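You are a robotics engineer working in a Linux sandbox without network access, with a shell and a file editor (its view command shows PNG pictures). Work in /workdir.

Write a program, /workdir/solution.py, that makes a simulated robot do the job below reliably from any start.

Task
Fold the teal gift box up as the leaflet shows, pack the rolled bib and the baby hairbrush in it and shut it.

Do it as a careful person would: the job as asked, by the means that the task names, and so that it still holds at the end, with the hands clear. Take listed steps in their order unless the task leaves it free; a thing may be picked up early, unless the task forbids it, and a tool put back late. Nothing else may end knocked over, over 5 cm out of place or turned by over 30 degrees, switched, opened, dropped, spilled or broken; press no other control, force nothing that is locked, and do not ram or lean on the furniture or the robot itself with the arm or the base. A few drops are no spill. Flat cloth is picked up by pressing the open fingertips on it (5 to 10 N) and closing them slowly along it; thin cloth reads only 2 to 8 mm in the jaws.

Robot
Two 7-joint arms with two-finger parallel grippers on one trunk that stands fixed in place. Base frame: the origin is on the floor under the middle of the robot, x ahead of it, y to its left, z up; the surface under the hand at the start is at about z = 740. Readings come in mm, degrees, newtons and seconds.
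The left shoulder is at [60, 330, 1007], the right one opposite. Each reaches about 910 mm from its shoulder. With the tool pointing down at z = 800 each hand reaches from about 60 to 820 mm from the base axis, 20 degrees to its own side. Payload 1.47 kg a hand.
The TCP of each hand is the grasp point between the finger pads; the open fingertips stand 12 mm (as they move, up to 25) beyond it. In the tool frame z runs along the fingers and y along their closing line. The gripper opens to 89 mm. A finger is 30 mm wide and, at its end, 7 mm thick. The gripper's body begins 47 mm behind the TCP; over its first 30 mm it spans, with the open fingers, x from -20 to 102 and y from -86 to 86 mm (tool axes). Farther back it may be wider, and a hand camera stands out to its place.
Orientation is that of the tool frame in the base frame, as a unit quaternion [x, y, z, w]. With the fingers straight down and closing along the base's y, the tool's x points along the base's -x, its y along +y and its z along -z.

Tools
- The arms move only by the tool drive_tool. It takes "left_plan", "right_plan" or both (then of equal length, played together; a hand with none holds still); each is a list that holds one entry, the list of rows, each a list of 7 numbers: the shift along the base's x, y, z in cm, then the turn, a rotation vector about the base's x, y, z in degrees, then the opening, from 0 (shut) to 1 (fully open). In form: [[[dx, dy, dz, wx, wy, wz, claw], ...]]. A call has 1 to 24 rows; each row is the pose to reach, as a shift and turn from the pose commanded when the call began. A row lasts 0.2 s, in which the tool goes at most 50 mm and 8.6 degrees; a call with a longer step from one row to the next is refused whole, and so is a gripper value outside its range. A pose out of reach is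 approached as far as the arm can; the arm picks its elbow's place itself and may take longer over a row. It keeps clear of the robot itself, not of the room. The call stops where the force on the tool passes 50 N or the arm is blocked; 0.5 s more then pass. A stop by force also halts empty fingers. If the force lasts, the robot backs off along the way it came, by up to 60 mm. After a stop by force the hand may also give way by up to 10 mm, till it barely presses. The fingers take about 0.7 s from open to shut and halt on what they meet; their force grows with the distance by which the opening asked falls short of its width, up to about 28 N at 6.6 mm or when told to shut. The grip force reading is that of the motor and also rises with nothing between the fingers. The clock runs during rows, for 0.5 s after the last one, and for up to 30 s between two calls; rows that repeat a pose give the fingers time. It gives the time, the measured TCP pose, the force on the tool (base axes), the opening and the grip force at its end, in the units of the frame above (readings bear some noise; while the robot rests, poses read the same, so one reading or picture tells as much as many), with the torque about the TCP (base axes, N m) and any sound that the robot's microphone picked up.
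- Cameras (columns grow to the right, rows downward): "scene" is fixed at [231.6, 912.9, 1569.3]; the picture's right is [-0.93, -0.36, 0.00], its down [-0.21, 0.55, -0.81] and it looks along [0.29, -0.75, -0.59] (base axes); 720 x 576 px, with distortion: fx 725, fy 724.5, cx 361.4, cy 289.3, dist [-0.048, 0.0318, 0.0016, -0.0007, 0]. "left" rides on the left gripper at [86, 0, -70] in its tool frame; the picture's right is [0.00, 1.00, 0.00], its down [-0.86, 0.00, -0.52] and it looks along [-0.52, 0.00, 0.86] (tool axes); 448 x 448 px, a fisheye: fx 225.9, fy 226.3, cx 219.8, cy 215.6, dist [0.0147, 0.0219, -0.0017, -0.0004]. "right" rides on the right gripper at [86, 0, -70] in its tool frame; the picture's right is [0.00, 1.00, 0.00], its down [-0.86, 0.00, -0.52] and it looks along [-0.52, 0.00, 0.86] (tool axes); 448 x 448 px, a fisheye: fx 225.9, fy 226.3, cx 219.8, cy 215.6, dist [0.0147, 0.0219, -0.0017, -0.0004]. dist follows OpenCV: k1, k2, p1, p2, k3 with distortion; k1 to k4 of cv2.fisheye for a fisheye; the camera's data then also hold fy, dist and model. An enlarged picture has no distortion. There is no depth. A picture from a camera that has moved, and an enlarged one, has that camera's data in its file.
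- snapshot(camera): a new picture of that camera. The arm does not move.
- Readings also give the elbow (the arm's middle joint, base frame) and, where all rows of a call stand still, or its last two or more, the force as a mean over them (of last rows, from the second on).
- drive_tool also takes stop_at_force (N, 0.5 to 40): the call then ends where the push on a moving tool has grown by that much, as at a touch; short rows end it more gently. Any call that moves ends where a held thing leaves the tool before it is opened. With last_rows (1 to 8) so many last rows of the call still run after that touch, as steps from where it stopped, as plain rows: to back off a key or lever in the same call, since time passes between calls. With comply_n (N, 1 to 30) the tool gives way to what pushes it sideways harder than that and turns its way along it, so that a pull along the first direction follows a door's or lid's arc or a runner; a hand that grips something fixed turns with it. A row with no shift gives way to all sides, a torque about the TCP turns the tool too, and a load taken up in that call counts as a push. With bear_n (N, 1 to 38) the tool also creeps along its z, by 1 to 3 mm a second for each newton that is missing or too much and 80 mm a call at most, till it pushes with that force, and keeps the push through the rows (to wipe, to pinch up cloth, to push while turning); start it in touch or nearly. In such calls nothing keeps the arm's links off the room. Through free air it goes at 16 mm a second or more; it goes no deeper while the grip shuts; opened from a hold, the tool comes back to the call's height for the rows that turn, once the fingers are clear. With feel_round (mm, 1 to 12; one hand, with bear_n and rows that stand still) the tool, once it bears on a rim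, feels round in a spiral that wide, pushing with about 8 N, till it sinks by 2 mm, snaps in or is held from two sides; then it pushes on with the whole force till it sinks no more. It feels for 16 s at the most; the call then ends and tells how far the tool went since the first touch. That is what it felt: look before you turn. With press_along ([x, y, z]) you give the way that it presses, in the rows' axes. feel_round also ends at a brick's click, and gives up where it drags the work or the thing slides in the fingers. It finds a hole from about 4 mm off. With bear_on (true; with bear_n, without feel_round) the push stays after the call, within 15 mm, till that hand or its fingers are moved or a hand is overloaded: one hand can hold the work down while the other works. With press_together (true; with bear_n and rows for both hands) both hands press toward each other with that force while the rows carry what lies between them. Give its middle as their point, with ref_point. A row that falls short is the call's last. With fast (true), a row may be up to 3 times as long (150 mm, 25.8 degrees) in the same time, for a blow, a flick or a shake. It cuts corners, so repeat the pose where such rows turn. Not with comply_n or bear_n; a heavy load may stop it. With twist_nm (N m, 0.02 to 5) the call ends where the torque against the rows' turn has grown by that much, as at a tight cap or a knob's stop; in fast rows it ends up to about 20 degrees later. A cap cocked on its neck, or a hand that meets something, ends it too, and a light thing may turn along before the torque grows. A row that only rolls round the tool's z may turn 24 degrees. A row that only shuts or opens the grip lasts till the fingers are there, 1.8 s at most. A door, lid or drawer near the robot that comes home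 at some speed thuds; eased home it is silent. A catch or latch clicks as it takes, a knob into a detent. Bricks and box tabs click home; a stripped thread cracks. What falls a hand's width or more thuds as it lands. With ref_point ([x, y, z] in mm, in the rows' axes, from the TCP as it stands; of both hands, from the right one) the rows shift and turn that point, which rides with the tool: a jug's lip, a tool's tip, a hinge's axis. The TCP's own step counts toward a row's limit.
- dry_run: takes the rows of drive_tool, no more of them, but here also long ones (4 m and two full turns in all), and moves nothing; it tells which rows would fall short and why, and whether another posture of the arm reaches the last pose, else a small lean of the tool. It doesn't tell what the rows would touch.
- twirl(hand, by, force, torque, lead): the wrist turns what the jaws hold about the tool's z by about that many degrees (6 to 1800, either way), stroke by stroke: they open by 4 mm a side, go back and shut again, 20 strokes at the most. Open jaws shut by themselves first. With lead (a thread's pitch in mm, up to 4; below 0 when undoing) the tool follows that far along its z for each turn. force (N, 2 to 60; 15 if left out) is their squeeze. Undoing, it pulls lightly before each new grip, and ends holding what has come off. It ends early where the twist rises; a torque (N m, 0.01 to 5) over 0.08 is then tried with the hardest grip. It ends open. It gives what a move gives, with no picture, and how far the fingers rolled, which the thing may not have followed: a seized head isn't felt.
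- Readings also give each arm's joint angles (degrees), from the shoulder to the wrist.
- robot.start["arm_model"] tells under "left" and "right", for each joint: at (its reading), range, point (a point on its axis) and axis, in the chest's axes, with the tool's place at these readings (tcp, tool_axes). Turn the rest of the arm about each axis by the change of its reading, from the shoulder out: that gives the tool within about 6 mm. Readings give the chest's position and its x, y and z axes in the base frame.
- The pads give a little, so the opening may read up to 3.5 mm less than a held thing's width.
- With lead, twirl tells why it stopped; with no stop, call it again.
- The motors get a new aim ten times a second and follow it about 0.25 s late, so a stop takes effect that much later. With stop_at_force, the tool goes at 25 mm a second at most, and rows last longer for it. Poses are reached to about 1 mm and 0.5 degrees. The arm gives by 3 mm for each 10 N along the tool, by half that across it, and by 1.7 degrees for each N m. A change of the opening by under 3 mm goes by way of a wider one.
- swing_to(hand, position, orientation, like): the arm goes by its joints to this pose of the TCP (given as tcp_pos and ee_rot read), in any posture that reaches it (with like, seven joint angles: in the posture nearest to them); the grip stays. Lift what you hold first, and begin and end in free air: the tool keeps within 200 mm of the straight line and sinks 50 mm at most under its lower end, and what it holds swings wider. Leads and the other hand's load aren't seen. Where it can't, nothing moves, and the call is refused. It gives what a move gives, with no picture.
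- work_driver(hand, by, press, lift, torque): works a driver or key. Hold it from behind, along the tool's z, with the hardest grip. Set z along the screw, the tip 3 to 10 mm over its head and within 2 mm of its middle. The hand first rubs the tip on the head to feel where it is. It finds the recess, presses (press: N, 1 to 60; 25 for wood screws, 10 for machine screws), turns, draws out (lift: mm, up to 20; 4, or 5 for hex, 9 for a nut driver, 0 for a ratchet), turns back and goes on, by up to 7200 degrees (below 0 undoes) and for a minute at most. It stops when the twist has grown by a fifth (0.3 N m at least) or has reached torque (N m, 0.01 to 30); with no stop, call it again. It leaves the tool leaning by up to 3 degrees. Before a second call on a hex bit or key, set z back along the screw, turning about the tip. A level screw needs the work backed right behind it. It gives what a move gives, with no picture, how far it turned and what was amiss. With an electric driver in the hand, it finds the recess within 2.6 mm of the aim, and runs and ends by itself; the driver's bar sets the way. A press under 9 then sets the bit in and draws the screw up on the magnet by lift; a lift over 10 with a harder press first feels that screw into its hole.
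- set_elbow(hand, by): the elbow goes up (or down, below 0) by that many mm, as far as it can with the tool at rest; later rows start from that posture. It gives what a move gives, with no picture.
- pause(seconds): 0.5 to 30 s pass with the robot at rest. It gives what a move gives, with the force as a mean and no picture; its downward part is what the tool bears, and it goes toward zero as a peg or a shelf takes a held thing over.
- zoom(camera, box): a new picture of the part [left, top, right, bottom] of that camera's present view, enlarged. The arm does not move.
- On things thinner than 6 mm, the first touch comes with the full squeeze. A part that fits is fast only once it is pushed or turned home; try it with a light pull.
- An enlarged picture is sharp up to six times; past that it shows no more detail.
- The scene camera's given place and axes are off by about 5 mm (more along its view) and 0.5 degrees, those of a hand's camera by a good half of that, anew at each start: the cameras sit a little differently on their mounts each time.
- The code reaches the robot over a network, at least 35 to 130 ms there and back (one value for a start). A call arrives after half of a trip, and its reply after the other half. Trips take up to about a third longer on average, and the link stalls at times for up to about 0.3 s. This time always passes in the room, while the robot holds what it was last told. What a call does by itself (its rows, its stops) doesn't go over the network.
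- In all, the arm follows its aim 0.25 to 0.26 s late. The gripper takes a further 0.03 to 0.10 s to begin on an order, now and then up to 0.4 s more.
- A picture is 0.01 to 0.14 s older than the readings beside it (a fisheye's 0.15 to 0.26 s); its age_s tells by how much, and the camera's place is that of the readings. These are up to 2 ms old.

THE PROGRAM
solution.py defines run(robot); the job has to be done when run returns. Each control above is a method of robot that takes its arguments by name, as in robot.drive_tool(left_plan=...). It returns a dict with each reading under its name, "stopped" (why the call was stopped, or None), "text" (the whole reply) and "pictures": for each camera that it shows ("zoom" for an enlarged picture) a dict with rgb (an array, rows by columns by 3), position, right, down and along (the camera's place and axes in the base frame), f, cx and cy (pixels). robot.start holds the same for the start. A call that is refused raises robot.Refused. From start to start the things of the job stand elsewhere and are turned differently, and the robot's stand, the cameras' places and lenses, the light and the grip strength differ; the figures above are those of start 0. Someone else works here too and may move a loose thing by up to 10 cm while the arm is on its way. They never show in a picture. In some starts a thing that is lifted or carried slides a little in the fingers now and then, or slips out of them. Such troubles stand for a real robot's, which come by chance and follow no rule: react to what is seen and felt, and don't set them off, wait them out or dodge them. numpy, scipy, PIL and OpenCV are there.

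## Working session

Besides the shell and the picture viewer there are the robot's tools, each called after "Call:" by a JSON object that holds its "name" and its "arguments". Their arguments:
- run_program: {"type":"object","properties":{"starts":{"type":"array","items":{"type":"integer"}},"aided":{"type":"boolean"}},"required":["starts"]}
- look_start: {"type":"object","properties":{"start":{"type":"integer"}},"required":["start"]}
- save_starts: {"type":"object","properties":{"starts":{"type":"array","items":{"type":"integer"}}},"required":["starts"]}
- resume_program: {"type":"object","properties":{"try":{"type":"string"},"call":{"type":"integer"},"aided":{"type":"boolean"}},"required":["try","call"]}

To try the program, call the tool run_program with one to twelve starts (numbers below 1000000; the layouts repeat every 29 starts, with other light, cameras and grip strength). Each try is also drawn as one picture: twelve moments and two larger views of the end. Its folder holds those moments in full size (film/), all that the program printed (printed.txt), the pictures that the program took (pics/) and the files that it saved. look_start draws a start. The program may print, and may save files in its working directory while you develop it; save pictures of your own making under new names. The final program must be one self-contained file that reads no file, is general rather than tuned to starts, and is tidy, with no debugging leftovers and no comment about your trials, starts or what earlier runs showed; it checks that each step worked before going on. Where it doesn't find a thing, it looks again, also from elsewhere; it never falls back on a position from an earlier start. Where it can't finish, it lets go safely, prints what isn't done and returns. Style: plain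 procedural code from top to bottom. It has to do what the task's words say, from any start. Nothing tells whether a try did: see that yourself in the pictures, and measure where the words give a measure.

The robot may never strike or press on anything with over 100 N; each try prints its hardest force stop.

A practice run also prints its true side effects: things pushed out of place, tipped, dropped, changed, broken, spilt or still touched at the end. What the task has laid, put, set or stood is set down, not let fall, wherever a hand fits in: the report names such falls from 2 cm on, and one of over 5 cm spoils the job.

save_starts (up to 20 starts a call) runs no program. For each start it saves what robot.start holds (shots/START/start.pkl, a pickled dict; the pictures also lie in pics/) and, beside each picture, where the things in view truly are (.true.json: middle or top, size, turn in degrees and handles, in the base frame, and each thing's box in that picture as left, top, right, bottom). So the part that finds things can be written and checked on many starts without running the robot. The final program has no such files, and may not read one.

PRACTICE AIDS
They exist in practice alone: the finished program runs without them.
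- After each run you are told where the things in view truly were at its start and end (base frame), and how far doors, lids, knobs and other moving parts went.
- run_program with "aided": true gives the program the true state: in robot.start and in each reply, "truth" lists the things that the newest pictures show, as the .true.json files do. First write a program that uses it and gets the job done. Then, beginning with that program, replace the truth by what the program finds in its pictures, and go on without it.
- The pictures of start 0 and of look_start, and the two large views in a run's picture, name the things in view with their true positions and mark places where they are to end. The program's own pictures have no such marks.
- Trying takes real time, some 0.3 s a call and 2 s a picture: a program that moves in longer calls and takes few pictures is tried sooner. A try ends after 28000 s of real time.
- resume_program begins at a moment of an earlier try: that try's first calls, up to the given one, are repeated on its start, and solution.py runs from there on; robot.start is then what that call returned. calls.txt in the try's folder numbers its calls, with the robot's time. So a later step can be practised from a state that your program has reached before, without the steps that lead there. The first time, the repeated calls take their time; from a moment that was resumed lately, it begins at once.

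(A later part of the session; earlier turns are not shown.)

```bash
cd /workdir && cat src/p3.py
```

```text
# ---------------------------------------------------------------- looking over the table

def travel(targets):
    """Go to poses in the air; a wide turn of the wrist goes by way of the camera facing ahead."""
    paths = {}
    for hand, target in targets.items():
        paths[hand] = [target]
        if (target.turn * S.aim[hand].turn.inv()).magnitude() > np.radians(120):
            ahead = base_pose(Z, -Z, X, target.opening)
            paths[hand].insert(0, ahead._replace(at=(target.at + S.aim[hand].at) / 2))
    move(paths, hold=1, free=True)


def note_things(views):
    for name in LOOKS:
        place, score = find_thing(name, views)
        if score > SURE:
            S.things[name] = place


def search_table(name):
    """Look for a thing from several places all over the table."""
    for x, y, tilt in ((520, 130, 0), (470, 420, 0), (740, 450, 25), (740, 200, 25)):
        travel({hand: base_pose(vec(x, y * SIDEWAYS[hand], S.table + 240), lean(-X, tilt), X)
                for hand in HANDS})
        place, score = find_thing(name, [look(hand) for hand in HANDS])
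        if score > SURE:
            S.things[name] = place
            return
    raise Hitch(f"the {name} is nowhere to be seen")


def survey():
    """Find everything. Seeing the blank from opposite sides also shows how the cameras sit."""
    move({hand: S.aim[hand]._replace(at=vec(460, 250 * SIDEWAYS[hand], S.table + 290), opening=0)
          for hand in HANDS}, free=True)
    views = []
    for x, toward, tilt, roll in ((540, -X, 22, -160), (560, X, 0, 15)):
        for hand in HANDS:
            swing(hand, base_pose(vec(x, 210 * SIDEWAYS[hand], S.table + 260), lean(toward, tilt), toward),
                  [15, 15, 0, 100, 0, 80, roll])
        wait(.5)
        views += [look(hand) for hand in HANDS]
    find_blank(views)
    fit_box(views, calibrate=True)
    if fit_box(views, calibrate=True) < 800 or not box_fits(views):
        S.mounts = {hand: np.zeros(6) for hand in HANDS}
        raise Hitch("the flat blank was not seen clearly")
    S.edge = find_edge(views)
    note_things(views)
    for name in LOOKS:
        if name not in S.things:
            search_table(name)
    S.clutter = find_clutter(views)


def overview(*moved):
    """Look at the whole box with both hands."""
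    x, y, _ = to_base((0, 65, 0))
    travel({hand: base_pose(vec(np.clip(x, 430, 560), y + 130 * sy, S.table + 240), lean(Y * sy, 12), Y * sy)
            for hand, sy in SIDEWAYS.items()})
    views = [look(hand) for hand in HANDS]
    see_box(views, *moved)
    return views


# ---------------------------------------------------------------- carrying the bib and the brush

def grasp_pose(name, hand, place):
    """The open hand round a thing, and by how much it has to lean to reach there."""
    offset, thickness = GRIPS[name]
    axis = vec(cos(place[2]), sin(place[2]), 0)
    spot = vec(*place[:2], S.table) + axis * offset
    axis *= np.sign(axis @ (spot - shoulder(hand)))
    leans = grid(np.arange(0, 46, 3), spread(24, 3))
    for ahead, aside in sorted(leans, key=lambda a: a[0] + 2.5 * abs(a[1])):
        along = unit(-Z + axis * tan(ahead) + np.cross(Z, axis) * tan(aside))
        if reach_short(hand, spot - along * WRIST) < 0:
            tip = spot + Z * (1.5 + 15 * sin(ahead) + (thickness / 2 + 7) * abs(sin(aside)))
            return base_pose(tip, along, axis, thickness)._replace(opening=thickness + 24), ahead + abs(aside)
    raise Hitch(f"the {name} lies out of reach")


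def nearer_hand(place):
    return min(HANDS, key=lambda hand: reach_short(hand, vec(*place[:2], 0)))


def hover_over(name):
    """Bring the nearer hand over a thing and look till it is right above it."""
    for _ in range(5):
        hand = nearer_hand(S.things[name])
        aside = SIDEWAYS[other(hand)]
        y = aside * max(300, aside * S.things[name][1] + 320)
        travel({other(hand): base_pose(vec(500, y, S.table + 240), lean(Y * aside, 12), Y * aside)})
        travel({hand: lifted(grasp_pose(name, hand, S.things[name])[0], HOVER)})
        place, score = find_thing(name, [look(hand)], S.things[name])
        if score < SURE:
            search_table(name)
            continue
        off, S.things[name] = np.linalg.norm(place[:2] - S.things[name][:2]), place
        if off < 15:
            return hand
    raise Hitch(f"the {name} could not be made out")


def pick(name):
    """Take hold of a thing where it lies; gives the hand."""
    hand = hover_over(name)
    for _ in range(3):
        grasp = grasp_pose(name, hand, S.things[name])[0]
        travel({hand: lifted(grasp, 70)})
        place, score = find_thing(name, [look(hand)], S.things[name])
        if score < .6:
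            raise Hitch(f"the {name} is no longer under the hand")
        off, S.things[name] = np.linalg.norm(place[:2] - S.things[name][:2]), place
        if off < 8:
            break
    floor = 3 * (gap(vec(*place)[None], S.place[None], BLANK_AREA)[0, 0] < 0)
    grasp = lifted(grasp_pose(name, hand, place)[0], floor)
    if move({hand: [lifted(grasp, 60), grasp]}, step=15, stop_at_force=8):
        if measured(hand).at[2] > grasp.at[2] + 5:
            raise Hitch(f"a finger met something beside the {name}")
    move({hand: S.aim[hand]._replace(opening=0)}, hold=3)
    if not .55 < width(hand) / GRIPS[name][1] < 1.35:
        move({hand: grasp}, hold=2)
        raise Hitch(f"the {name} is not between the fingers")
    S.held = SimpleNamespace(name=name, hand=hand, origin=S.aim[hand], floor=floor)
    return hand


def set_down(target):
    """Lower the held thing onto target and let go. False if something is in its way."""
    hand, name = S.held.hand, S.held.name
    move({hand: lifted(target, S.aim[hand].at[2] - target.at[2])}, step=35, free=True)
    if move({hand: lifted(target, -1)}, step=15, stop_at_force=6):
        if measured(hand).at[2] > target.at[2] + 20:
            return False
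    S.held = None
    move({hand: S.aim[hand]._replace(opening=GRIPS[name][1] + 16)}, hold=3, free=True)
    move({hand: lifted(S.aim[hand], HOVER)}, hold=1, free=True)
    return True


def carry(name, goal, floor=0):
    """Move a thing to a goal (x, y, heading of its long axis either way) and look at it there."""
    hand = pick(name)
    place, grasp = S.things[name], S.held.origin
    x = grasp.turn.apply(X)
    change = goal[2] - np.degrees(np.arctan2(x[1], x[0]))
    change -= (place[2] - goal[2] + change + 90) % 180 - 90
    turn = Rotation.from_rotvec(Z * change, degrees=True)
    at = vec(*goal[:2], floor - S.held.floor) + turn.apply(grasp.at - vec(*place[:2], 0))
    target = Pose(at, turn * grasp.turn, 0)
    move({hand: lifted(grasp, CARRY)}, step=25)
    if width(hand) < .5 * GRIPS[name][1]:
        raise Hitch(f"the {name} slipped out")
    if not set_down(target):
        raise Hitch(f"the {name} met something on its way down")
    S.things[name] = vec(*goal[:2], place[2] + change)
    place, score = find_thing(name, [look(hand)], S.things[name])
    if score < .6:
        raise Hitch(f"the {name} is not where it was put")
    S.things[name] = place


def free_spot(name, box_places):
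    """A clear place near the thing, in easy reach and away from the box at all these places."""
    start = S.things[name]
    spots = grid(np.arange(300, 740, 20), start[1] + spread(300, 20), [0, -45, 45])
    outlines = placed(rim(72, 45, 0, squareness=.3), spots, 1)
    points = outlines.reshape(-1, 3)
    room = np.minimum(gap(points, box_places, WORK_AREA).min(0), past_edge(points))
    for place in [place for thing, place in S.things.items() if thing != name]:
        room = np.minimum(room, gap(points, place[None], THING_AREA)[0])
    room = np.minimum(room.reshape(len(spots), -1).min(1), gap(S.clutter, spots, THING_AREA).min(1, initial=99) - 15)
    far = reach_short(nearer_hand(start), spots) + 20
    cost = (np.linalg.norm(spots[:, :2] - start[:2], axis=1) + abs(spots[:, 2]) / 3
            + 3 * np.maximum(0, 20 - room) + 1000 * ((room < 0) | (far > 0)))
    if cost.min() > 1000:
        raise Hitch(f"there is no free spot for the {name}")
    return spots[np.argmin(cost)]


# ---------------------------------------------------------------- a place to work

def way_to(places):
    """The places that the blank passes when it is slid to these."""
    return [S.place + (places - S.place) * t for t in (.25, .5, .75, 1)]


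def in_the_way(points, places):
    """How deep points lie in the blank's way to each place, or in the fingers' way there."""
    gaps = [gap(points, passed, BLANK_AREA) for passed in way_to(places)[:-1]] + [gap(points, places, WORK_AREA)]
    return np.maximum(0, 6 - np.min(gaps, 0).min(1, initial=99))


def awkwardness(places, margin):
    """By how many mm each place fails to suit the folding, with a margin for error."""
    wrists = {S.F: [(172, -93, 0), (135, -213, 0), (0, -205, 0), (0, 85, 0)],
              S.L: [(135, 213, 0), (160, 308, 0), (0, 435, 0), (0, 10, 0)]}
    faults = [reach_short(hand, placed(spots, places, S.side)) for hand, spots in wrists.items()]
    lifted_edges = past_edge(placed([(-149.5, -6, 0), (-137, 215, 0)], places, S.side))
    faults.append(np.minimum(lifted_edges + 8, 16 - lifted_edges))
    faults.append(-past_edge(placed([(-80, -130, 0), (-80, 270, 0)], places, S.side)))
    faults.append(2 * abs(places[:, 2:]) - 32)
    return np.maximum(0, np.hstack(faults) + margin).sum(1)


def choose_place():
    """Where to fold the box, and the things that have to make way for it."""
    places = np.r_[S.place[None], grid(np.arange(400, 640, 6), spread(230, 10), spread(12, 4))]
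    stays = np.arange(len(places)) == 0
    cost = (30 * awkwardness(places, np.where(stays, 0, 7)[:, None]) + 3 * abs(places[:, 2])
            + np.maximum(0, 460 - places[:, 0]) + 80 * ~stays
            + np.linalg.norm((places - S.place) * (1, 1, 3), axis=1) / 2)
    best = np.argsort(cost)[:1500]
    places, cost = places[best], cost[best]
    near = gap(S.clutter, places[::50], WORK_AREA).min(0) < 100
    cost += 25 * in_the_way(S.clutter[near], places)
    blocking = {name: in_the_way(placed(rim(68, 23, 0, squareness=.3), place[None], 1)[0], places)
                + in_the_way(placed(rim(74, 29, 0, squareness=.3), place[None], 1)[0], places) * ~stays[best]
                for name, place in S.things.items()}
    choice = np.argmin(cost + 150 * sum(depth > 0 for depth in blocking.values()))
    return places[choice], [name for name, depth in blocking.items() if depth[choice] > 0]


def slide_blank(goal, push=12):
    """Slide the flat blank to goal under a fingertip of each hand."""
    count = int(np.linalg.norm((goal - S.place) * (1, 1, 4)) / 15) + 3
    way = S.place + (goal - S.place) * np.linspace(0, 1, count)[:, None]
    spots = {}
    for hand, ys in ((S.F, (-165, -100, -30)), (S.L, (285, 230, 160, 100))):
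        options = grid([0, 70, -70], ys, [3])
        faults = np.maximum(20 - past_edge(placed(options, way, S.side)),
                            reach_short(hand, placed(options + 93 * outward(hand), way, S.side))).max(0)
        merit = abs(options[:, 1]) - abs(options[:, 0]) / 3 - 50 * np.maximum(0, faults)
        spots[hand] = options[np.argmax(merit)]

    def touching(hand):
        return finger(spots[hand], outward(hand), 20)

    travel({hand: lifted(touching(hand), 80) for hand in HANDS})
    see_box([look(hand) for hand in HANDS])
    if np.linalg.norm(S.place - way[0]) > 10:
        return
    move({hand: lifted(touching(hand), 5) for hand in HANDS}, free=True)
    move({hand: [touching(hand), loaded(hand, touching(hand), Z * push)] for hand in HANDS}, step=5)
    paths = {hand: [] for hand in HANDS}
    for place in way[1:]:
        before = {hand: touching(hand).at for hand in HANDS}
        S.place = place
        for hand in HANDS:
            heading = unit(touching(hand).at - before[hand] + 1e-6) @ box_axes(place)
            paths[hand].append(loaded(hand, touching(hand), push * (Z - .37 * heading)))
    move({hand: paths[hand] + [loaded(hand, touching(hand), Z * push)] for hand in HANDS})
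    move({hand: [touching(hand), lifted(touching(hand), 70)] for hand in HANDS}, free=True)


def arrange():
    """Bring the blank to where both hands can work all round it."""
    for _ in range(7):
        note_things(overview())
        goal, blocking = choose_place()
        if blocking:
            carry(blocking[0], free_spot(blocking[0], np.vstack([S.place] + way_to(goal))))
        elif np.allclose(goal, S.place):
            return
        else:
            slide_blank(goal)
    raise Hitch("the blank does not stay in a good place")


# ---------------------------------------------------------------- pinning the card

def lookout(hand, y):
    """The pose from which a hand looks down on the box while the other one works at y."""
    return pose(vec(0, y, 220) + outward(hand) * 75, lean(outward(hand), 12), outward(hand))


def inspect(*moved):
    """Look at the pinned box with the free hand."""
    hand = other(S.pin.hand)
    travel({hand: lookout(hand, S.pin.point[1])})
    see_box([look(hand)], *moved)


def pinning(load=(0, 0, 0)):
    return loaded(S.pin.hand, S.pin.pose, vec(*load) + Z * S.pin.push)


def unpin():
    if S.pin:
        hand, target, S.pin = S.pin.hand, S.pin.pose, None
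        move({hand: [target, lifted(target, 80)]}, step=20, free=True)


def pin(hand, point, push=25):
    """Press the card onto the table at a point, unless that hand does so already."""
    if S.pin and (S.pin.hand, S.pin.point) == (hand, point):
        return
    unpin()
    S.pin = SimpleNamespace(hand=hand, point=point, push=push, pose=None)
    travel({other(hand): lookout(other(hand), point[1])})
    travel({hand: lifted(finger(point, outward(hand)), 110 - point[2])})
    inspect()
    S.pin.pose = finger(point, outward(hand))
    move({hand: [lifted(S.pin.pose, 70 - point[2] / 2), lifted(S.pin.pose, 5)]}, free=True)
    move({hand: [S.pin.pose, pinning()]}, step=6, hold=1)
    inspect()
    if np.linalg.norm(finger(point, outward(hand)).at - S.pin.pose.at) > 8 or force(hand)[2] < push / 2:
        raise Hitch("the finger does not pin the card where it should")
```

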